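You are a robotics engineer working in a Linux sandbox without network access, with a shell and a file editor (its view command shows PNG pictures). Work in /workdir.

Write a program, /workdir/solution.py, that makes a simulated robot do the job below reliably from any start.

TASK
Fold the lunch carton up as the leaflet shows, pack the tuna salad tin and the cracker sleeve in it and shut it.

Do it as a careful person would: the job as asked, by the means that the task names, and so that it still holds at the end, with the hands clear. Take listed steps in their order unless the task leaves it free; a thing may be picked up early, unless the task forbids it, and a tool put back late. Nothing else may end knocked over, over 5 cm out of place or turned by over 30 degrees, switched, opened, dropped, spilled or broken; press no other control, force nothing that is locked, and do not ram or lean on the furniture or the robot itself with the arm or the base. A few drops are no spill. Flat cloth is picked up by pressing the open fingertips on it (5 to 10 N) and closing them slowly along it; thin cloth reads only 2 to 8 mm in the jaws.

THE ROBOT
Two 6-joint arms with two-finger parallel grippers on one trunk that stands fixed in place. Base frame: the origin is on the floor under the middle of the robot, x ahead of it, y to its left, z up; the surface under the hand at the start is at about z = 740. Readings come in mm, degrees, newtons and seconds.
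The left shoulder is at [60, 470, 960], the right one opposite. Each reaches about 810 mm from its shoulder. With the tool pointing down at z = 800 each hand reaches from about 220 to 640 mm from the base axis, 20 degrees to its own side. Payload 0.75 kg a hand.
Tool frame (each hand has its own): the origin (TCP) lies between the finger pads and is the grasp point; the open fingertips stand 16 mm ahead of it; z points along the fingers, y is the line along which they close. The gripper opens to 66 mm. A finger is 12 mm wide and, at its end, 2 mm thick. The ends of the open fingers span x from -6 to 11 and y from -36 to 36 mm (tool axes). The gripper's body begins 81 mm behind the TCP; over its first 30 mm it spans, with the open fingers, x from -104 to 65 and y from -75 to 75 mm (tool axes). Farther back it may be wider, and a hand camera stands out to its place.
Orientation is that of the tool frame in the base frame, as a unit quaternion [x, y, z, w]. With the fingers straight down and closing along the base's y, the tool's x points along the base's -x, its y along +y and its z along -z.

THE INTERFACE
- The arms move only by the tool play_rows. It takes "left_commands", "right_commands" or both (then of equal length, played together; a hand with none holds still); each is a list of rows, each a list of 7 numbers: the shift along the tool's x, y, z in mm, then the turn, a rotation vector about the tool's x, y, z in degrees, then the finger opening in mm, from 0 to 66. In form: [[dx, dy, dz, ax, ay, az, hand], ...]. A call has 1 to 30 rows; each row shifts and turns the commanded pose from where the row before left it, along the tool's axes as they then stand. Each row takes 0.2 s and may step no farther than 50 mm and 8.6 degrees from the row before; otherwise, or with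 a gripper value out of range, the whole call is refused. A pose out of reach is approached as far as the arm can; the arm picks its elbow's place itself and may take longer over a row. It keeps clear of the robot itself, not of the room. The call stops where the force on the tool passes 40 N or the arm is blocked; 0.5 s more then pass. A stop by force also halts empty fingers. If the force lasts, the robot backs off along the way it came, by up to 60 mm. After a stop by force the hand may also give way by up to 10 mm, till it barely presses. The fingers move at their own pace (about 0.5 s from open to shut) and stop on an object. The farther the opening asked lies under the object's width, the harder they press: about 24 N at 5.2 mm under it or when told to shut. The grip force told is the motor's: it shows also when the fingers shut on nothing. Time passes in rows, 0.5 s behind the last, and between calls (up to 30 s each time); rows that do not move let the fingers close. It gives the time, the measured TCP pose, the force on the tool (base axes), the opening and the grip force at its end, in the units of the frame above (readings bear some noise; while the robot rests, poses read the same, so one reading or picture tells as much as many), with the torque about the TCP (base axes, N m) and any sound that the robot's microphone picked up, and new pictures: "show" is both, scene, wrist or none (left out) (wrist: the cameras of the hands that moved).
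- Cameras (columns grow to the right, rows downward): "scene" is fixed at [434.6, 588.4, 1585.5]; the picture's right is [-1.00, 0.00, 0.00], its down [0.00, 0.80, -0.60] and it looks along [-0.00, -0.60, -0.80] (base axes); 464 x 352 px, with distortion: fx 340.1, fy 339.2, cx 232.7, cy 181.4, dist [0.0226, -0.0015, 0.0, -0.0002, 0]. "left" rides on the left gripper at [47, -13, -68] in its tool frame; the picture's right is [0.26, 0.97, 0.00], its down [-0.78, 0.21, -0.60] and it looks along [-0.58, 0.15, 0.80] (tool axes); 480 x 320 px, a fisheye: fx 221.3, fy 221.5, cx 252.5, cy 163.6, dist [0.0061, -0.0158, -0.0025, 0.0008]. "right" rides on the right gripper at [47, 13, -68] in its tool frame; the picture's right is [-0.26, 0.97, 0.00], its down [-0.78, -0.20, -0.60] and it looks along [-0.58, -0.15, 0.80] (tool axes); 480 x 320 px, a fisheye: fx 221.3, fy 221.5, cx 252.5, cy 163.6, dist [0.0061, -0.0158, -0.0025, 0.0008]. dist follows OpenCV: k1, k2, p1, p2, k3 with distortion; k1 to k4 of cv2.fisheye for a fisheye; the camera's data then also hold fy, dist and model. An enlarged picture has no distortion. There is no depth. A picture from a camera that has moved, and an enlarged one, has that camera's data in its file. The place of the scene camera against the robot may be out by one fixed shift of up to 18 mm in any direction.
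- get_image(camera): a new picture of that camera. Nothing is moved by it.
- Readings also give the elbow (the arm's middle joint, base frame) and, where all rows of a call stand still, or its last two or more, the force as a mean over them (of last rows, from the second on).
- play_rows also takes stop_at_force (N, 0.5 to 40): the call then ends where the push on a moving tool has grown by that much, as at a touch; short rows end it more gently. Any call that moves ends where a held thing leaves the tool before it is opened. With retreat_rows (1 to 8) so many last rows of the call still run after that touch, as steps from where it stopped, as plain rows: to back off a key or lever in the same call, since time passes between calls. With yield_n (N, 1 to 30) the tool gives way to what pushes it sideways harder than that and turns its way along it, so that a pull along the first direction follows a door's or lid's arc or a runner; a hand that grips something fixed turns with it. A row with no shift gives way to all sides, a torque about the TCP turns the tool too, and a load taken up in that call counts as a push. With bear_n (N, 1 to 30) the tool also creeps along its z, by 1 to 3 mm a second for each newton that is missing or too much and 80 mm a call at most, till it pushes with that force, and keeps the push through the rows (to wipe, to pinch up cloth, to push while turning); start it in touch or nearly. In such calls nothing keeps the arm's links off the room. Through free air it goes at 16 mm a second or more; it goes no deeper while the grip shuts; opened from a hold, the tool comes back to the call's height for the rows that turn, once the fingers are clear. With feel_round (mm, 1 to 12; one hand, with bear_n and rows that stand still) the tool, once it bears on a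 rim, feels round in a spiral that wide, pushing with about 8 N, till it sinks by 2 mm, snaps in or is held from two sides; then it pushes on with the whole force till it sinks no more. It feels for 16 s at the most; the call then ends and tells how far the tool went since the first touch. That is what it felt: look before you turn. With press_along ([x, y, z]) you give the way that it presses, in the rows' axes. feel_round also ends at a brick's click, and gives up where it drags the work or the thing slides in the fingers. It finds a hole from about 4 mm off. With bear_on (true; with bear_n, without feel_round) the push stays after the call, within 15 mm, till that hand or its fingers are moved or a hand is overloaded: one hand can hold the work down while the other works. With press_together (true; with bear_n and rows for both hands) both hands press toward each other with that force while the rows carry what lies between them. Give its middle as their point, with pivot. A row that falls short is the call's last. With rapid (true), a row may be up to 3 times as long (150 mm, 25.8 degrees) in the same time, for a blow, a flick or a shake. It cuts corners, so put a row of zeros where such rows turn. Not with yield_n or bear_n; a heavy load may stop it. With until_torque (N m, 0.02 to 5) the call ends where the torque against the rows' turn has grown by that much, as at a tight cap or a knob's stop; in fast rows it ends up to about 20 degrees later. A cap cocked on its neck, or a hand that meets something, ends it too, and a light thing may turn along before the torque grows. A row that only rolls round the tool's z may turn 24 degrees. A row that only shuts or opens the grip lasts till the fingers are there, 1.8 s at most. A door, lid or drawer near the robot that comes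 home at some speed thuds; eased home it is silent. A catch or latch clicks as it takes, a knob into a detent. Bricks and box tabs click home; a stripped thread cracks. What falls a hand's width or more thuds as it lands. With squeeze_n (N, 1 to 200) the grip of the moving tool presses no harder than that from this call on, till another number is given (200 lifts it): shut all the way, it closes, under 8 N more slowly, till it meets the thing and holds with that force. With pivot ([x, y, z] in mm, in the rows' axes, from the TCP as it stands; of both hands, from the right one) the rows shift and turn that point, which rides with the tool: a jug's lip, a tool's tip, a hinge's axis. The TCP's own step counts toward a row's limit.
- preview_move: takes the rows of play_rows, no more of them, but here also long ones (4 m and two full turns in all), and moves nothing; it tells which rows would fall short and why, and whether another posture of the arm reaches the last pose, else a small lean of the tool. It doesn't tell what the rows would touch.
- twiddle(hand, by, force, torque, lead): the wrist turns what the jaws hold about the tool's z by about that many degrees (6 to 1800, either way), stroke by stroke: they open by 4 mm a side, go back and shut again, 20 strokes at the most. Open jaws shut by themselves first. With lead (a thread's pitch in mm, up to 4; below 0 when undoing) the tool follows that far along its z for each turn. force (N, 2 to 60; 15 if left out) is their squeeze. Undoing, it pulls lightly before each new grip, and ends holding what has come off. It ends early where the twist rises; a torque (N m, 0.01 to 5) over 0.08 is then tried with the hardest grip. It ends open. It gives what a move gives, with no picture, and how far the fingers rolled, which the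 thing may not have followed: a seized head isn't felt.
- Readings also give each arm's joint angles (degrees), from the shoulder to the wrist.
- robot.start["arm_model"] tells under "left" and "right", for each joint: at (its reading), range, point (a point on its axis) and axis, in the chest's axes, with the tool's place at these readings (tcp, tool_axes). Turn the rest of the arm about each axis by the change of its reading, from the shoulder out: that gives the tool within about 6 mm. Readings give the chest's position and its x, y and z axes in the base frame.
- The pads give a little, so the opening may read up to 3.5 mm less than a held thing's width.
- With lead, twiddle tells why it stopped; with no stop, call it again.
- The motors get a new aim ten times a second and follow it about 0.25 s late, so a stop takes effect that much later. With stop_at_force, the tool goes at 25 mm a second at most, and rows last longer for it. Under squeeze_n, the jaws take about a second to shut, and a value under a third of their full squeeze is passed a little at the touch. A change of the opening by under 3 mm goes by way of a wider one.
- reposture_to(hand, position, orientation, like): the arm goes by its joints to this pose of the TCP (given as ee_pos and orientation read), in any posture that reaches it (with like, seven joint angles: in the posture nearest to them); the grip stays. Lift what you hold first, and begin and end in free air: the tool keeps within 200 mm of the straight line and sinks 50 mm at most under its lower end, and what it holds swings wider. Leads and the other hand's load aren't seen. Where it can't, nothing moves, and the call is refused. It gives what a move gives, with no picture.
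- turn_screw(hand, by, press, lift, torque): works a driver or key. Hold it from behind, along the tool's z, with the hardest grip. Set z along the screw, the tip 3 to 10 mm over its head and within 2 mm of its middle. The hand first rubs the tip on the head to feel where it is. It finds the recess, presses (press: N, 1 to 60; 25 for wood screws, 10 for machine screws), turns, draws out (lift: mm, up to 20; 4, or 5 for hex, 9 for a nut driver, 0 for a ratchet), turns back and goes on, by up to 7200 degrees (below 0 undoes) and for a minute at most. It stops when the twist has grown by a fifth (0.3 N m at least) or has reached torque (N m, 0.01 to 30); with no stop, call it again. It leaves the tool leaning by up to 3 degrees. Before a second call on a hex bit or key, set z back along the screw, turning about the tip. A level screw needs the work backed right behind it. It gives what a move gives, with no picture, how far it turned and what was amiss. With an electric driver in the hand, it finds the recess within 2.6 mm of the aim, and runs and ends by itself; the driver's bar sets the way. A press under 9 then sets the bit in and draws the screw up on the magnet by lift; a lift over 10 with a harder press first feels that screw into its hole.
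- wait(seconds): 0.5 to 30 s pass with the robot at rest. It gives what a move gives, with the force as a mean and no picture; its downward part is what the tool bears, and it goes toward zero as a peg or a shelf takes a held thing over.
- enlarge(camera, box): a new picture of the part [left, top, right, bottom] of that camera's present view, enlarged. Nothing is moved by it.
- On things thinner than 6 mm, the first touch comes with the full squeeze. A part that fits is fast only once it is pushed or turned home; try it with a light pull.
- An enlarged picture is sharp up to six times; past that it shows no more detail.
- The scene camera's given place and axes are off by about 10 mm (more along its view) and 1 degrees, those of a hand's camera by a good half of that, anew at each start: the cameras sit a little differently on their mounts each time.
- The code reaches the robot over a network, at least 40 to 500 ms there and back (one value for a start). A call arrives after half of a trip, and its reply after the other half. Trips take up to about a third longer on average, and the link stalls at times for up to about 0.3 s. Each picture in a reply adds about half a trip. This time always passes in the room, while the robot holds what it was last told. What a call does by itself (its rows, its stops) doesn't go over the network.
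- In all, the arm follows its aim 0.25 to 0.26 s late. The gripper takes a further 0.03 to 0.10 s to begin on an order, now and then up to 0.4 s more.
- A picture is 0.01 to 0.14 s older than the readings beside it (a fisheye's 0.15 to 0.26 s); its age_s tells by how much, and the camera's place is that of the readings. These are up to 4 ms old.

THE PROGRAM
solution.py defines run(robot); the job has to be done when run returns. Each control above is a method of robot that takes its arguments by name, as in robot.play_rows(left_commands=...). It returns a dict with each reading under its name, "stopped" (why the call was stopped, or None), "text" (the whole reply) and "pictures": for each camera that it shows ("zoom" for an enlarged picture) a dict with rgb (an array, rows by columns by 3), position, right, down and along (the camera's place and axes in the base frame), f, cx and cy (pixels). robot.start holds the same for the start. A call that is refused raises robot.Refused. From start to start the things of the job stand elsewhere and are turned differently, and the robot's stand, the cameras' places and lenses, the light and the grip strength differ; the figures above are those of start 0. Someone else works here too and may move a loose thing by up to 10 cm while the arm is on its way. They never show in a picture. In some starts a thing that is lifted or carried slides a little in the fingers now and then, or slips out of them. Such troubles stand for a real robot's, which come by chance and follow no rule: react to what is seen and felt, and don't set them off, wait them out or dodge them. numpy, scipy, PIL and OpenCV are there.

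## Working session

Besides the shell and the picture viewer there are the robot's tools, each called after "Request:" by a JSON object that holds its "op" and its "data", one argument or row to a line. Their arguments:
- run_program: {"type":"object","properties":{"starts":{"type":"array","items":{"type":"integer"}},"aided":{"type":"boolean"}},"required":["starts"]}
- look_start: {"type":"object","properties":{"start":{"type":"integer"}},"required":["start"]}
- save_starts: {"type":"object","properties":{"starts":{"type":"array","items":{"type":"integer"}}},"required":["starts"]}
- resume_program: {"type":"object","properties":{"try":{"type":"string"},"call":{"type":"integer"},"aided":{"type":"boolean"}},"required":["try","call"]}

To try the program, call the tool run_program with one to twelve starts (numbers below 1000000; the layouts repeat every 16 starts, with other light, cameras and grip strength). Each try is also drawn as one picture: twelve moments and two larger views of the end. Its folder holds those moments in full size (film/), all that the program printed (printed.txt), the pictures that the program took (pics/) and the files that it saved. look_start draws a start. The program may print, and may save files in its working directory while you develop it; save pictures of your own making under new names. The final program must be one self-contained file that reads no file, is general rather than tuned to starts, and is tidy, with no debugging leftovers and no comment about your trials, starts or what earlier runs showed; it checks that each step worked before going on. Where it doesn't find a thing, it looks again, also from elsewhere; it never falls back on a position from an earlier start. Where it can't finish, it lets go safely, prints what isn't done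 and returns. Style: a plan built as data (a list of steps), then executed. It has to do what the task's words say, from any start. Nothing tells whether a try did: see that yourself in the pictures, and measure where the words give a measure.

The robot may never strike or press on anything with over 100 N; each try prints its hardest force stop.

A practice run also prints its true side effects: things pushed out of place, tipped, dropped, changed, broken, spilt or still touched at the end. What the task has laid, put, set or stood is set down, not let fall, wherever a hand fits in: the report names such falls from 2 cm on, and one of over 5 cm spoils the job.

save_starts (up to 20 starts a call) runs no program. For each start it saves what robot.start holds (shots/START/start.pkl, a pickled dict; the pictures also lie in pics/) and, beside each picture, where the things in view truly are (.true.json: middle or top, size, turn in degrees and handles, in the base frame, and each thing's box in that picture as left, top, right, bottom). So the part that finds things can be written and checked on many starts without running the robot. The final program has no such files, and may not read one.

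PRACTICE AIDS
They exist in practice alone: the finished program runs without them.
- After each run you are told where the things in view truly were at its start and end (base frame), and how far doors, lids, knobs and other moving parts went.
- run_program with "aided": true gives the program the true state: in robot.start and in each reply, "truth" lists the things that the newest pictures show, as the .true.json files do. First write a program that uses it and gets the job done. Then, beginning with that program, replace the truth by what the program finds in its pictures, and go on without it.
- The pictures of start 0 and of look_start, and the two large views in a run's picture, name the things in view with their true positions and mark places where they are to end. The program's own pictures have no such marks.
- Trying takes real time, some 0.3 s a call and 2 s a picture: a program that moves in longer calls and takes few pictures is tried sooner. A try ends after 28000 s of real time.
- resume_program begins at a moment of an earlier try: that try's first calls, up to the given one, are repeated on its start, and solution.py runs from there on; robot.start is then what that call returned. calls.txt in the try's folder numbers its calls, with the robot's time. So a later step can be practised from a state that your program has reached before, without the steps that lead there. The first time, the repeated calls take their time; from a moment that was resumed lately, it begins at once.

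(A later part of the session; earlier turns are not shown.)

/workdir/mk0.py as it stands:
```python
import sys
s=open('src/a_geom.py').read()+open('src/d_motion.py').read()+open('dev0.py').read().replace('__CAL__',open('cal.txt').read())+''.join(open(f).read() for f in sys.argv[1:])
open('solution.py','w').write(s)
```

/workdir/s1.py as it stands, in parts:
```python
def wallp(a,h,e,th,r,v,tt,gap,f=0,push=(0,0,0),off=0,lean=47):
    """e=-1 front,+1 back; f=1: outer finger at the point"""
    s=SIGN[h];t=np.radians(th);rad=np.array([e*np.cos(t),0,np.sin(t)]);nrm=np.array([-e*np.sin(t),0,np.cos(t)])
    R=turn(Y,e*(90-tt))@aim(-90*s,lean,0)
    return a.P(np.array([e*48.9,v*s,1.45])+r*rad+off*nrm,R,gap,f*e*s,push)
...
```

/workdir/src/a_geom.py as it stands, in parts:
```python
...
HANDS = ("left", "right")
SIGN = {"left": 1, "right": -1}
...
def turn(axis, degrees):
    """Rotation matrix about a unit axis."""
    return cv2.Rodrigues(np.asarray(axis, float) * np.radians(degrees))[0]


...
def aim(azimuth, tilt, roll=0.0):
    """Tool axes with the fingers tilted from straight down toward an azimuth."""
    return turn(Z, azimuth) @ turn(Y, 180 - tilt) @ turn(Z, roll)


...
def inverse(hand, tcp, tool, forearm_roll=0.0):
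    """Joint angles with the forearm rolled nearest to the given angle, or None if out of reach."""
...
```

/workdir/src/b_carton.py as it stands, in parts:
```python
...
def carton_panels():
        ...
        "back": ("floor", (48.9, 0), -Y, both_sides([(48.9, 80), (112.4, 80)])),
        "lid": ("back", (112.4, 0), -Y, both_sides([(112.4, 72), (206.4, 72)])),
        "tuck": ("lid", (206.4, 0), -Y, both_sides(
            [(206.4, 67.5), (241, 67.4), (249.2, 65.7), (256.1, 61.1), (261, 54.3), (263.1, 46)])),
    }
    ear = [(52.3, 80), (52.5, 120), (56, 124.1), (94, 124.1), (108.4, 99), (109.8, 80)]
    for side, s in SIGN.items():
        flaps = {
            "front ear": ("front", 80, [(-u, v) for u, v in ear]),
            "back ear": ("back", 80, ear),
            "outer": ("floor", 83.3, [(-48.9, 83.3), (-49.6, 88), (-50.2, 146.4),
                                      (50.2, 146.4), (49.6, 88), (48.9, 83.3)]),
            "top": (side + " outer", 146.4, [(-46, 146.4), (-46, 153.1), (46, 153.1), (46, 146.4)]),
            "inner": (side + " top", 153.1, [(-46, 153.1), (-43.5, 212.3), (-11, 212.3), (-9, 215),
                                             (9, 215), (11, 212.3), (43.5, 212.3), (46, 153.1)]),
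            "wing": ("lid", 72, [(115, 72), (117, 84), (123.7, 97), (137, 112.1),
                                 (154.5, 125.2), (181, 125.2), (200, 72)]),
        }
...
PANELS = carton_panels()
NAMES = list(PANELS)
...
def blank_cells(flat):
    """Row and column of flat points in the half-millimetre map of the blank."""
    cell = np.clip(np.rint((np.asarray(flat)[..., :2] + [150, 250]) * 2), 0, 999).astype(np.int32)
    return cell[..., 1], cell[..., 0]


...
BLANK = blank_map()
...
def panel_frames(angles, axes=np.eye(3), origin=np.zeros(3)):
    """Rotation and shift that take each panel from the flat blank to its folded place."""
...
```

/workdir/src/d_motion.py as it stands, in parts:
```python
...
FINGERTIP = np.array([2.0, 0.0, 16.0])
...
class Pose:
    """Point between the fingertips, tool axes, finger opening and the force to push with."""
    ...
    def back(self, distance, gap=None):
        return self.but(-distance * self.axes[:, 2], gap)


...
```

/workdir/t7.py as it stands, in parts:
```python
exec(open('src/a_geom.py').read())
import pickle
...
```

```bash
cd /workdir
cat > geo.py <<'E'
exec(open('src/a_geom.py').read());exec(open('src/b_carton.py').read());exec(open('src/d_motion.py').read())
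from scipy.spatial import cKDTree
from scipy.ndimage import distance_transform_edt as edt
np.set_printoptions(precision=1,suppress=True,linewidth=200)
DIST=[edt(BLANK!=k+1)/2 for k in range(len(NAMES))]
def loft(secs,st=2.):
    secs=np.array(secs,float);P=[]
    ds=np.linspace(secs[0,0],secs[-1,0],int((secs[-1,0]-secs[0,0])/st)+1)
    for d in ds:
        x0,x1,y0,y1=[np.interp(d,secs[:,0],secs[:,i]) for i in range(1,5)]
        xs=np.linspace(x0,x1,int((x1-x0)/st)+2);ys=np.linspace(y0,y1,int((y1-y0)/st)+2)
        P+=[(x-2,y,-d) for x in xs for y in ys if x in(x0,x1) or y in(y0,y1) or d in(ds[0],ds[-1])]
    return np.array(P)
FING=loft([(0,-3,7,0,2),(45,-20,15,2.5,22),(55,-27,20,3,27),(65,-32,25,3.7,27),(75,-25,24,4,27),(92,-20,20,4,27)])
RAIL=loft([(92,-26,26,-75,75),(120,-26,26,-75,75)],4);BODY=loft([(120,-30,30,-35,35),(230,-30,30,-35,35)],6)
HOUS=np.r_[loft([(110,-112,-60,-22,22),(155,-112,-60,-22,22)],4),loft([(125,-60,-30,-10,10),(150,-60,-30,-10,10)],4)]
CAM=loft([(84,42,65,-12,12),(112,42,65,-12,12)],4)
def parts(h,p):
    f=FING+[0,p.gap/2,0];t=f[:,2]>-8
    D={'tip+':f[t],'tip-':f[t]*[1,-1,1],'f+':f[~t],'f-':f[~t]*[1,-1,1],'rail':RAIL,'body':BODY,'hous':HOUS,'cam':CAM-[0,13*SIGN[h],0]}
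    return {k:v@p.axes.T+p.tip for k,v in D.items()}
SHORT=dict(F='front',B='back',L='lid',T='tuck',**{s[0]+k:s+' '+n for s in HANDS for k,n in dict(fe='front ear',be='back ear',ow='outer',wt='top',iw='inner',lw='wing').items()})
def angs(**k):
    a=np.zeros(len(NAMES))
    for n,v in k.items(): a[NAMES.index(SHORT[n])]=v
    return a
class A:
    c=np.array([370,0,740.]);yaw=0
    def W(s,u,v,z): return s.c+turn(Z,s.yaw)@[u,v,z]
    def P(s,p,o,gap=0,f=0,push=(0,0,0)):
        R=turn(Z,s.yaw)@(aim(*o) if np.ndim(o)==1 else o)
        return Pose(s.W(*p)-R[:,1]*f*gap/2,R,gap,turn(Z,s.yaw)@push)
a=A()
def check(poses,lim=6,tag='',**k):
    R,S=panel_frames(angs(**k),turn(Z,a.yaw),a.c);out=[];PP={h:parts(h,p) for h,p in poses.items()};inv={v:k for k,v in SHORT.items()}
    for h,p in poses.items():
        q=inverse(h,p.tip-p.axes@FINGERTIP,p.axes);out.append(h[0].upper()+(' UNREACH' if q is None else str(q[2:].round().astype(int).tolist())))
        for n,P in PP[h].items():
            if P[:,2].min()-740<lim: out.append(f'{n}/table {P[:,2].min()-740:.0f}')
            ds=np.hypot(np.maximum(P[:,0]-150,0),np.maximum(P[:,2]-890,0)).min()
            if ds<45: out.append(f'{n}/stand {ds:.0f}')
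            for j in range(len(NAMES)):
                L=(P-S[j])@R[j];d=np.hypot(DIST[j][blank_cells(L)],np.maximum(abs(L[:,2]-1.45)-1.45,0)).min()
                if d<lim and not (abs(R[j][2,2])>.999 and abs(S[j][2]-740)<1): out.append(f'{n}/{inv.get(NAMES[j])} {d:.0f}')
    if len(poses)>1:
        T=cKDTree(np.vstack(list(PP['right'].values())));d,n=min((T.query(P[::3])[0].min(),n) for n,P in PP['left'].items());out.append(f'hands {n} {d:.0f}')
    print(tag,', '.join(out))
def draw(frames):
    rows=[]
    for poses,k in frames:
        R,S=panel_frames(angs(**k),turn(Z,a.yaw),a.c);ims=[]
        for A_,B_ in (((0,-1,0),(0,0,-1)),((1,0,0),(0,0,-1)),((0,-1,0),(-1,0,0))):
            im=np.full((330,460,3),255,np.uint8);M=np.array([A_,B_]).T;o=[230,310 if B_[2] else 200]
            px=lambda P:np.rint((P-a.c)@M*1.1+o).astype(np.int32)
            for h,p in poses.items():
                for P in parts(h,p).values(): cv2.polylines(im,[cv2.convexHull(px(P))],True,(200,0,0) if h=='left' else (0,140,0))
            for j,pn in enumerate(PANELS.values()): cv2.polylines(im,[px(np.c_[np.array(pn[3]),np.full(len(pn[3]),1.45)]@R[j].T+S[j])],True,(0,0,220))
            ims.append(im)
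        rows.append(np.hstack(ims))
    cv2.imwrite('v/m.png',np.vstack(rows))
E
cat > g1.py <<'E'
exec(open('geo.py').read());exec(open('s1.py').read())
h='left'
for lean,r,v,tt,off in ((55,42,72,55,-15),(60,42,72,55,-15),(65,45,70,60,-15)):
    print(lean,r,v,tt,off)
    p=wallp(a,h,1,tt,r,v,tt,66,off=off,lean=lean)
    for b in (70,50,30,10,0): check({h:p.back(b)},tag=b,F=80,B=33)
    for t in (65,90,120,130,135): check({h:wallp(a,h,1,t,r,v,t,3,lean=lean)},tag=t,F=80,B=t,lim=8)
E
python3 g1.py | sed 's/\(tip\|f\)[+-]\/\(B\|lbe\) [0-9],//g'
```

```text
55 42 72 55 -15
70 L[73, -65, 76, 85]
50 L[73, -67, 74, 85]
30 L[72, -68, 72, 85], f+/llw 3
10 L[72, -69, 71, 85], f+/llw 4
0 L[71, -70, 70, 85], tip+/table 4, f+/table 5, f+/llw 6
65 L[84, -73, 61, 97],      f+/L 7,  f+/llw 1,  f-/L 7,  f-/llw 1, rail/llw 6
90 L[102, -90, 44, 133],      f+/L 7,  f+/llw 1,  f-/L 7,  f-/llw 1, rail/llw 6
120 L[118, 44, -41, 16],      f+/L 7,  f+/llw 1,  f-/L 7,  f-/llw 1, rail/llw 6
130 L[121, 30, -47, 35],      f+/L 7,  f+/llw 1,  f-/L 7,  f-/llw 1, rail/llw 6
135 L[122, 25, -51, 43],      f+/L 7,  f+/llw 1,  f-/L 7,  f-/llw 1, rail/table 2, rail/llw 6
60 42 72 55 -15
70 L[78, -71, 75, 91]
50 L[77, -73, 73, 91]
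30 L[76, -74, 71, 91]
10 L[75, -75, 70, 91], f+/llw 6
0 L[75, -76, 69, 91], tip+/table 4, f+/table 3, rail/table 5
65 L[86, -80, 62, 104],       f+/llw 2,   f-/llw 2
90 L[103, 84, -49, -41],       f+/llw 2,   f-/llw 2
120 L[117, 47, -48, 16],       f+/llw 2,   f-/llw 2
130 L[120, 36, -53, 33],       f+/llw 2,   f-/llw 2, rail/table 5, cam/table 8
135 L[121, 32, -56, 40],       f+/llw 2,   f-/llw 2, rail/table -4, cam/table 5
65 45 70 60 -15
70 L[85, -78, 72, 102]
50 L[84, -79, 70, 102]
30 L[83, -81, 69, 102], f+/llw 1
10 L[82, -83, 67, 101], f+/llw 0
0 L[81, -83, 66, 101], f+/llw 0
65 L[88, -86, 63, 109],      f+/L 7,  f+/llw 1,  f-/L 7,  f-/llw 1
90 L[103, 79, -53, -36],      f+/L 7,  f+/llw 1,  f-/L 7,  f-/llw 1
120 L[116, 50, -54, 15],      f+/L 7,  f+/llw 1,  f-/L 7,  f-/llw 1
130 L[119, 41, -58, 31],      f+/L 7,  f+/llw 1,  f-/L 7,  f-/llw 1, rail/table 1, cam/table 3
135 L[120, 37, -60, 38],      f+/L 7,  f+/llw 1,  f-/L 7,  f-/llw 1, rail/table -8, cam/table 0
```

```bash
cd /workdir && ls && cat s1.py && cat dev0.py && cat mk0.py
```

```text
cal.txt
cal_out.pkl
dev0.py
e.py
g1.py
geo.py
lastrun.sh
lib0.py
lib1.py
mk0.py
mont.py
pics
runs
s1.py
shots
solution.py
src
start0
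t1.py
t2.py
t3.py
t4.py
t5.py
t6.py
t7.py
tools.py
v
vis0.py
def wallp(a,h,e,th,r,v,tt,gap,f=0,push=(0,0,0),off=0,lean=47):
    """e=-1 front,+1 back; f=1: outer finger at the point"""
    s=SIGN[h];t=np.radians(th);rad=np.array([e*np.cos(t),0,np.sin(t)]);nrm=np.array([-e*np.sin(t),0,np.cos(t)])
    R=turn(Y,e*(90-tt))@aim(-90*s,lean,0)
    return a.P(np.array([e*48.9,v*s,1.45])+r*rad+off*nrm,R,gap,f*e*s,push)
def rad(e,th): return np.array([e*np.cos(np.radians(th)),0,np.sin(np.radians(th))])
def hold(a,h,p,o,gap=66,F=14):
    q=a.P((*p,5),o,gap);a.go(h,q.but((0,0,40)),q.but((0,0,6)));a.go(h,q,q.but(push=(0,0,-F)),step=4);a.say(h,'hold')
def scoop(a,h,e,v,r,N=12,lean=47,top=75,follow=.6):
    W=lambda th,rr: wallp(a,h,e,th,rr,v,80+follow*th,66,1,lean=lean)
    z0=7*np.sin(np.radians(lean))-2
    p=W(0,r+3).but((0,0,z0));o=OTHER[h];H=a.goal[o]
    a.go(h,p.but((0,0,40)),p.but((0,0,12)));a.settle(h);a.go(h,p,p.but(push=(0,0,-5)),step=3);a.say(h,'touch')
    dz=a.miss(h)[2]+z0;Rz=turn(Z,a.yaw)
    def at(th,lift=4): return W(th,r).but(dz*Rz@rad(e,90+follow*th),push=Rz@(lift*rad(e,th+90)-N*rad(e,th)))
    def both(ps,step): a.move({h:ps,o:[H.but(push=H.push-p.push*[.8,.8,0]) for p in ps]},step=step)
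    both([at(0,-3)]*3,6);a.say(h,'push')
    both([at(t) for t in np.linspace(5,top,8)],8);a.say(h,top);a.cam(h)
    both([W(top-30,r+25)],10);a.cam(h,'rel')
def crease(a,h,e,th,r=42,v=70):
    t0=a.ang['FB'[e>0]];tt=60
    off=np.clip(33-(r*np.tan(np.radians(tt-t0))+14),-25,0)
    p=wallp(a,h,e,tt,r,v,tt,66,off=off,lean=55)
    a.go(h,p.back(75),p.back(60));a.go(h,p,step=12);a.say(h,'in');a.cam(h)
    a.go(h,*[wallp(a,h,e,tt+10*k,r,v,tt+10*k,66*(1-k),off=off*(1-k),lean=55,push=5*k*rad(e,150)) for k in np.linspace(.1,1,10)],step=5);a.say(h,'grip');a.cam(h)
    o=OTHER[h];a.go(o,a.goal[o].but((0,0,15)),a.goal[o].back(130),a.P((0,-SIGN[h]*220,150),(90*SIGN[h],30,0),66))
    a.go(h,*[wallp(a,h,e,t,r,v,t,0) for t in np.linspace(80,th,7)],step=10);a.say(h,'over');a.cam(h);a.look()
    a.go(h,*[wallp(a,h,e,t,r,v,t,0) for t in np.linspace(th,90,5)],step=10)
def release(a,h):
    a.go(h,a.goal[h].but(gap=50));a.go(h,a.goal[h].back(70));a.cam(h,'rel');a.look()

np.set_printoptions(precision=1,suppress=True,linewidth=200)
CAL=__CAL__
def proj(c,P):
    d=np.array(P,float)-c['position']; x,y,z=d@c['right'],d@c['down'],d@c['along']
    return c['cx']+c['f']*x/z,c['cy']+c['f']*y/z
SH={'front wall':'F','back wall':'B','lid':'L','tuck flap':'T'}
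def short(n):
    n=n.replace('lunch carton ','');return SH.get(n) or ''.join(w[0] for w in n.split())
class Fixed:
    def __init__(s,st): s.c={h:np.array(CAL[st,h]) for h in HANDS}
    def tool(s,h,q):
        t,R=forward(h,q+s.c[h][:6])[:2];return t+s.c[h][12:],R
    def joints_for(s,h,t,R,r):
        q=inverse(h,t-s.c[h][12:],R,r);return None if q is None else q-s.c[h][:6]
class Dev(Arms):
    def __init__(s,robot,st=0):
        super().__init__(robot,Fixed(st));s.T={};s.ang={};s.note(robot.start)
        if 'scene' not in robot.start.get('pictures',{}): s.note(robot.get_image(camera='scene'))
    def note(s,r):
        if 'scene' in r.get('pictures',{}): s.sc=r['pictures']['scene']
        T={t['name']:t for t in r.get('truth',[])};s.T.update(T)
        for n,t in T.items():
            if 'now' in t: s.ang[short(n)]=t['now']
        M={'front wall':(-48.9,0),'back wall':(48.9,0),'left outer wall':(0,83.3),'right outer wall':(0,-83.3)}
        a=[complex(*v) for k,v in M.items() if 'lunch carton '+k in T];b=[complex(*T['lunch carton '+k]['pivot'][:2]) for k in M if 'lunch carton '+k in T]
        if 'lunch carton' in T:
            t=T['lunch carton'];a+=[30,-30];b+=[complex(*t['centre'][:2])+k*np.exp(1j*np.radians(t['yaw']+90)) for k in (30,-30)]
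            if hasattr(s,'yaw') and abs((t['yaw']+90-s.yaw+180)%360-180)>90: b[-2:]=b[-2:][::-1]
        if len(a)>1:
            a=np.array(a);b=np.array(b);w=((b-b.mean())*(a-a.mean()).conj()).sum();w/=abs(w);o=b.mean()-w*a.mean()
            s.c=np.array([o.real,o.imag,740]);s.yaw=np.degrees(np.angle(w))
        return r
    def W(s,u,v,z): return s.c+turn(Z,s.yaw)@[u,v,z]
    def C(s,p): return (p-s.c)@turn(Z,s.yaw)
    def P(s,p,o,gap=0,f=0,push=(0,0,0)):
        R=turn(Z,s.yaw)@(aim(*o) if np.ndim(o)==1 else o)
        return Pose(s.W(*p)-R[:,1]*f*gap/2,R,gap,turn(Z,s.yaw)@push)
    def play(s,rows,**o):
        ok=super().play(rows,**o)
        extra=[l for l in s.reply['text'].split('\n') if not l.startswith(('time','left_','right_','chest')) and 'joints allow' not in l and 'stops so' not in l]
        if extra: print('  TEXT',extra)
        return ok
    def say(s,h,tag=''):
        print(h[0],tag,'t',s.reply['time'],'at',s.C(s.pose(h).tip),'miss',s.miss(h),'F',s.force(h),'g',s.reply[h+'_finger_gap'])
    def look(s,tag='',at=(20,0,40),w=75):
        x,y=proj(s.sc,s.W(*at));s.tell(s.note(s.robot.enlarge(camera='scene',box=[x-w,y-w*.76,x+w,y+w*.76])),tag)
    def cam(s,h,tag=''): s.tell(s.note(s.robot.get_image(camera=h)),tag)
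    def tell(s,r,tag):
        print('  LOOK',tag,s.c[:2],round(s.yaw,1),s.T['lunch carton']['tilt'],' '.join(sorted(f"{short(t['name'])}={t['now']:.0f}" for t in r.get('truth',[]) if 'now' in t and abs(t['now'])>.6)))
import sys
s=open('src/a_geom.py').read()+open('src/d_motion.py').read()+open('dev0.py').read().replace('__CAL__',open('cal.txt').read())+''.join(open(f).read() for f in sys.argv[1:])
open('solution.py','w').write(s)
```

```bash
cd /workdir && cat src/a_geom.py src/b_carton.py src/d_motion.py
```

```text
import cv2
import numpy as np
from scipy.spatial.transform import Rotation

TABLE = 740.0
HANDS = ("left", "right")
SIGN = {"left": 1, "right": -1}
OTHER = {"left": "right", "right": "left"}
X, Y, Z = np.eye(3)


# ---------------------------------------------------------------- geometry

def turn(axis, degrees):
    """Rotation matrix about a unit axis."""
    return cv2.Rodrigues(np.asarray(axis, float) * np.radians(degrees))[0]


def rotvec(matrix):
    """Rotation vector of a matrix, in degrees."""
    return Rotation.from_matrix(matrix).as_rotvec(degrees=True)


def unit(vector):
    return vector / (np.linalg.norm(vector, axis=-1, keepdims=True) + 1e-12)


def aim(azimuth, tilt, roll=0.0):
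    """Tool axes with the fingers tilted from straight down toward an azimuth."""
    return turn(Z, azimuth) @ turn(Y, 180 - tilt) @ turn(Z, roll)


# -------------------------------------------------------------- kinematics

UPPER_ARM, FOREARM, HAND = np.array([59.55, 0.0, 300.0]), 300.0, 199.7
JOINT_RANGE = np.array([[-175, 175], [-104, 70], [2, 178], [-175, 175], [-105, 126], [-175, 175]])


def shoulder(hand):
    return np.array([60.0, 470.0 * SIGN[hand], 960.0])


def forward(hand, q):
    """TCP, tool axes, and a point and an axis for each joint."""
    base = turn(Z, q[0])
    elbow = shoulder(hand) + base @ turn(Y, q[1]) @ UPPER_ARM
    fore = base @ turn(Y, q[1] + q[2] - 90) @ turn(X, q[3])
    wrist = elbow + FOREARM * fore[:, 0]
    tool = fore @ turn(Y, q[4]) @ turn(X, q[5]) @ turn(Y, 90)
    points = np.array([shoulder(hand), shoulder(hand), elbow, wrist, wrist, wrist])
    axes = np.array([Z, base[:, 1], base[:, 1], fore[:, 0], fore[:, 1], tool[:, 2]])
    return wrist + HAND * tool[:, 2], tool, points, axes


def inverse(hand, tcp, tool, forearm_roll=0.0):
    """Joint angles with the forearm rolled nearest to the given angle, or None if out of reach."""
    d = tcp - HAND * tool[:, 2] - shoulder(hand)
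    upper, far = np.linalg.norm(UPPER_ARM), np.linalg.norm(d)
    if far > upper + FOREARM - 2:
        return None
    rise = np.arcsin(d[2] / far)
    at_shoulder = np.arccos((upper ** 2 + far ** 2 - FOREARM ** 2) / (2 * upper * far))
    at_wrist = np.arccos((FOREARM ** 2 + far ** 2 - upper ** 2) / (2 * FOREARM * far))
    swing = np.degrees(np.arctan2(d[1], d[0]))
    lift = np.degrees(np.arctan2(UPPER_ARM[2], UPPER_ARM[0]) - rise - at_shoulder)
    dip = np.degrees(at_wrist - rise)
    m = (turn(Z, swing) @ turn(Y, dip)).T @ tool @ turn(Y, -90)
    wrist = np.degrees([np.arctan2(m[1, 0], -m[2, 0]), np.arccos(np.clip(m[0, 0], -1, 1)),
                        np.arctan2(m[0, 1], m[0, 2])])
    if abs(wrist[0] - forearm_roll) > 90:
        wrist = (wrist * [1, -1, 1] + [0, 180, 0]) % 360 - 180
    return np.array([swing, lift, dip + 90 - lift, *wrist])


def joints_of(reply, hand):
    """The read joint angles, counted the same way round for both arms."""
    q = np.array(reply[hand + "_joint angles"], float)[[0, 1, 3, 4, 5, 6]]
    q[[0, 3, 5]] *= -SIGN[hand]
    return q


def pose_of(reply, hand):
    return (np.array(reply[hand + "_ee_pos"], float),
            Rotation.from_quat(reply[hand + "_orientation"]).as_matrix())


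# ------------------------------------------------------------ carton model
# Carton frame: u toward the lid, v to the left, z up from the table, origin under the floor's middle.

HALF_CARD = 1.45
WALL_U, SIDE_V, EAR_V, WING_V, WALL_HEIGHT = 48.9, 83.3, 80.0, 72.0, 63.5


def carton_panels():
    """For each panel: parent, a point of its crease, the crease's axis and its flat outline."""
    def both_sides(half):
        return half + [(u, -v) for u, v in reversed(half)]

    panels = {
        "floor": (None, (0, 0), Y, both_sides([(-48.9, 83.3), (48.9, 83.3)])),
        "front": ("floor", (-48.9, 0), Y, both_sides(
            [(-101, 3), (-105.5, 9), (-111.1, 10.5), (-111.1, 80), (-48.9, 80)])),
        "back": ("floor", (48.9, 0), -Y, both_sides([(48.9, 80), (112.4, 80)])),
        "lid": ("back", (112.4, 0), -Y, both_sides([(112.4, 72), (206.4, 72)])),
        "tuck": ("lid", (206.4, 0), -Y, both_sides(
            [(206.4, 67.5), (241, 67.4), (249.2, 65.7), (256.1, 61.1), (261, 54.3), (263.1, 46)])),
    }
    ear = [(52.3, 80), (52.5, 120), (56, 124.1), (94, 124.1), (108.4, 99), (109.8, 80)]
    for side, s in SIGN.items():
        flaps = {
            "front ear": ("front", 80, [(-u, v) for u, v in ear]),
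            "back ear": ("back", 80, ear),
            "outer": ("floor", 83.3, [(-48.9, 83.3), (-49.6, 88), (-50.2, 146.4),
                                      (50.2, 146.4), (49.6, 88), (48.9, 83.3)]),
            "top": (side + " outer", 146.4, [(-46, 146.4), (-46, 153.1), (46, 153.1), (46, 146.4)]),
            "inner": (side + " top", 153.1, [(-46, 153.1), (-43.5, 212.3), (-11, 212.3), (-9, 215),
                                             (9, 215), (11, 212.3), (43.5, 212.3), (46, 153.1)]),
            "wing": ("lid", 72, [(115, 72), (117, 84), (123.7, 97), (137, 112.1),
                                 (154.5, 125.2), (181, 125.2), (200, 72)]),
        }
        for name, (parent, crease, outline) in flaps.items():
            panels[side + " " + name] = (parent, (0, s * crease), s * X, [(u, s * v) for u, v in outline])
    return panels


PANELS = carton_panels()
NAMES = list(PANELS)
PARENT = [NAMES.index(p[0]) if p[0] else -1 for p in PANELS.values()]
CREASE_POINT = np.array([[*p[1], HALF_CARD] for p in PANELS.values()])
CREASE_AXIS = np.array([p[2] for p in PANELS.values()])


def blank_cells(flat):
    """Row and column of flat points in the half-millimetre map of the blank."""
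    cell = np.clip(np.rint((np.asarray(flat)[..., :2] + [150, 250]) * 2), 0, 999).astype(np.int32)
    return cell[..., 1], cell[..., 0]


def blank_map():
    """Map of the flat blank that holds each panel's number plus one."""
    labels = np.zeros((1000, 1000), np.uint8)
    for k, panel in enumerate(PANELS.values()):
        cv2.fillPoly(labels, [np.stack(blank_cells(panel[3])[::-1], 1)], k + 1)
    return labels


def carried_by():
    """Entry [k, j] tells whether folding crease j moves panel k."""
    table = np.eye(len(NAMES))
    for k, parent in enumerate(PARENT[1:], 1):
        table[k] += table[parent]
    return table


BLANK = blank_map()
CARRIED = carried_by()


def edge_samples():
    """Points along the panels' outlines: panel, flat place, tangent, outward normal, neighbour."""
    lines = []
    for k, panel in enumerate(PANELS.values()):
        outline = np.array(panel[3], np.float32)
        if cv2.contourArea(outline, True) < 0:
            outline = outline[::-1]
        lines += [(k, a, b, False) for a, b in zip(outline, np.roll(outline, -1, 0))]
    for s in (1, -1):
        lines += [(0, s * np.array([10.5, 74.3]), s * np.array([-10.5, 74.3]), True),
                  (0, s * np.array([-10.5, 79.1]), s * np.array([10.5, 79.1]), True)]
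    samples = []
    for k, a, b, slot in lines:
        length, along = np.linalg.norm(b - a), unit(b - a)
        out = np.array([along[1], -along[0]])
        for s in np.linspace(2.5, length - 2.5, int(length / 4)) if length > 7 else ():
            point = a + s * along
            beside = -1 if slot else int(BLANK[blank_cells(point + 1.1 * out)]) - 1
            samples.append((k, [*point, HALF_CARD], [*along, 0], [*out, 0], beside))
    return [np.array(column) for column in zip(*samples)]


EDGE_PANEL, EDGE_POINT, EDGE_ALONG, EDGE_OUT, EDGE_BESIDE = edge_samples()


def panel_frames(angles, axes=np.eye(3), origin=np.zeros(3)):
    """Rotation and shift that take each panel from the flat blank to its folded place."""
    folds = Rotation.from_rotvec(CREASE_AXIS * np.radians(angles)[:, None]).as_matrix()
    rotations, shifts = [axes], [origin]
    for k, parent in enumerate(PARENT[1:], 1):
        rotations.append(rotations[parent] @ folds[k])
        shifts.append(shifts[parent] + (rotations[parent] - rotations[k]) @ CREASE_POINT[k])
    return np.array(rotations), np.array(shifts)


def hidden_by_card(points, owners, eye, rotations, shifts):
    """Whether a panel other than its owner lies between each point and the eye."""
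    start = (points[None] - shifts[:, None]) @ rotations
    ray = unit(eye - points)[None] @ rotations
    far = (HALF_CARD - start[..., 2]) / np.where(abs(ray[..., 2]) < 1e-6, 1e-6, ray[..., 2])
    panel = np.arange(len(NAMES))[:, None]
    hit = BLANK[blank_cells(start + far[..., None] * ray)] == panel + 1
    return (hit & (far > 1.0) & (panel != owners[None])).any(0)


# ------------------------------------------------------------------ motion

FINGERTIP = np.array([2.0, 0.0, 16.0])
JOINT_LAG = np.array([0.25, 0.65, 0.41, 0.18, 0.05, 0.4])      # degrees that friction holds a joint back
JOINT_SAG = np.array([0.0, 0.17, 0.25, 0.9, 0.45, 0.0])        # degrees per N m of the arm's own weight
JOINT_STIFFNESS = np.array([1.7, 4.6, 4.1, 1.6, 1.7, 0.18])    # N m per degree
OPEN = 66.0


def sag(hand, q):
    """How far the joints droop under the arm's weight."""
    _, axes, points, joint_axes = forward(hand, q)
    torques = np.cross(joint_axes, points[3] + 47 * axes[:, 2] - points) @ (-9.3 * Z)
    torques[1] += np.cross(joint_axes[1], points[2] - points[1]) @ (-8.9 * Z)
    return JOINT_SAG * torques / 1000


class Trouble(Exception):
    """A step could not be carried out."""


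class Pose:
    """Point between the fingertips, tool axes, finger opening and the force to push with."""

    def __init__(self, tip, axes, gap, push=(0, 0, 0)):
        self.tip, self.axes, self.gap, self.push = np.array(tip, float), axes, gap, np.array(push, float)

    def but(self, shift=(0, 0, 0), gap=None, push=(0, 0, 0)):
        return Pose(self.tip + shift, self.axes, self.gap if gap is None else gap, push)

    def back(self, distance, gap=None):
        return self.but(-distance * self.axes[:, 2], gap)


class Arms:
    """Moves the fingertips to true poses, allowing for the arms' errors and their joints' lag."""

    def __init__(self, robot, model):
        self.robot, self.model, self.reply = robot, model, robot.start
        self.command, self.aimed, self.lead, self.goal = {}, {}, {}, {}
        self.gap = {hand: min(OPEN, robot.start[hand + "_finger_gap"]) for hand in HANDS}
        self.heard = ""
        for hand in HANDS:
            self.anchor(hand)

    def joints(self, hand):
        return joints_of(self.reply, hand)

    def pose(self, hand):
        tcp, axes = self.model.tool(hand, self.joints(hand))
        return Pose(tcp + axes @ FINGERTIP, axes, self.reply[hand + "_finger_gap"])

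    def force(self, hand):
        return np.array(self.reply[hand + "_contact_force"], float)

    def resync(self, hand):
        q = self.joints(hand)
        self.command[hand] = forward(hand, q - sag(hand, q))[:2]
        self.aimed[hand], self.lead[hand] = q, np.zeros(6)
        self.goal[hand] = self.pose(hand).but(gap=self.gap[hand])

    def anchor(self, hand):
        """In free air: commands the present pose outright, so that later rows count from a known one."""
        self.resync(hand)
        self.command[hand] = pose_of(self.reply, hand)
        self.reply = self.robot.reposture_to(
            hand=hand, position=list(self.reply[hand + "_ee_pos"]),
            orientation=list(self.reply[hand + "_orientation"]), like=list(self.reply[hand + "_joint angles"]))

    def solve(self, hand, pose):
        q = self.model.joints_for(hand, pose.tip - pose.axes @ FINGERTIP, pose.axes, 0.25 * self.aimed[hand][3])
        if q is None or (q < JOINT_RANGE[:, 0]).any() or (q > JOINT_RANGE[:, 1]).any():
            raise Trouble(f"the {hand} hand can't reach {pose.tip.round()} {q}")
        return q

    def row(self, hand, q, pose):
        """The row that commands these joint angles, plus what it takes to push as the pose asks."""
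        tcp, axes, points, joint_axes = forward(hand, q)
        torques = np.cross(joint_axes, tcp + axes @ FINGERTIP - points) @ pose.push / 1000
        tcp, axes = forward(hand, q + self.lead[hand] - sag(hand, q) + torques / JOINT_STIFFNESS)[:2]
        last_tcp, last_axes = self.command[hand]
        self.command[hand], self.aimed[hand] = (tcp, axes), q
        self.goal[hand], self.gap[hand] = pose, pose.gap
        return [float(x) for x in (*((tcp - last_tcp) @ last_axes), *rotvec(last_axes.T @ axes), pose.gap)]

    def row_count(self, hand, end, step):
        swing = abs(self.solve(hand, end) - self.aimed[hand]).max()
        turned = np.linalg.norm(rotvec(self.goal[hand].axes.T @ end.axes))
        far = np.linalg.norm(end.tip - self.goal[hand].tip)
        return int(max(far / step, turned / 7, swing / 7)) + 1

    def rows_to(self, hand, end, count):
        """Rows that take the tip along a straight line while the joints turn evenly."""
        start, first, last = self.goal[hand], self.aimed[hand], self.solve(hand, end)
        rows = []
        for s in np.arange(1, count + 1) / count:
            tip, q = start.tip + s * (end.tip - start.tip), first + s * (last - first)
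            for _ in range(4):
                tcp, axes = self.model.tool(hand, q)
                points, joint_axes = forward(hand, q)[2:]
                levers = np.cross(joint_axes[:3], tip - points[:3]).T
                q[:3] += np.degrees(np.linalg.solve(levers, tip - tcp - axes @ FINGERTIP))
            pose = Pose(tip, axes, end.gap, start.push + s * (end.push - start.push))
            self.lead[hand] = np.clip(self.lead[hand] + 4 * (q - self.aimed[hand]), -JOINT_LAG, JOINT_LAG)
            rows.append(self.row(hand, q, pose))
        return rows

    def play(self, rows, **options):
        """Plays rows for one hand or both; tells whether they ran to their end."""
        for first in range(0, len(next(iter(rows.values()))), 30):
            part = {hand + "_commands": rows[hand][first:first + 30] for hand in rows}
            size = np.array(list(part.values()))
            rapid = (np.linalg.norm(size[..., :3], axis=-1).max() > 49
                     or np.linalg.norm(size[..., 3:6], axis=-1).max() > 8.5)
            self.reply = self.robot.play_rows(**part, **options, **({"rapid": True} if rapid else {}))
            self.heard += self.reply["text"]
            if self.reply["stopped"] or "out of reach" in self.reply["text"]:
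                for hand in HANDS:
                    self.resync(hand)
                return False
        return True

    def move(self, paths, step=35.0, **options):
        """Moves hands through their poses, the n-th poses of both together, by step mm a row."""
        rows = {hand: [] for hand in paths}
        for n in range(max(map(len, paths.values()))):
            ends = {hand: path[min(n, len(path) - 1)] for hand, path in paths.items()}
            count = max(self.row_count(hand, end, step) for hand, end in ends.items())
            for hand, end in ends.items():
                rows[hand] += self.rows_to(hand, end, count)
        if not self.play(rows, **options):
            return False
        for hand in paths:
            if abs(self.joints(hand)[3] - self.aimed[hand][3]) > 45:
                print("BRANCH", hand, self.joints(hand), self.aimed[hand])
        return True

    def go(self, hand, *poses, **options):
        return self.move({hand: poses}, **options)

    def miss(self, hand):
        return self.pose(hand).tip - self.goal[hand].tip

    def settle(self, hand, within=1.0, tries=3):
        """Nudges a free hand on until it reads at its goal."""
        for _ in range(tries):
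            if np.linalg.norm(self.miss(hand)) < within:
                break
            error = self.aimed[hand] - self.joints(hand)
            onward = np.sign(error) == np.sign(self.lead[hand])
            turning = ~onward & (abs(error) > 0.12)
            self.lead[hand] += error * onward
            self.lead[hand][turning] = (np.sign(error) * JOINT_LAG)[turning]
            self.play({hand: [self.row(hand, self.aimed[hand], self.goal[hand])]})
```

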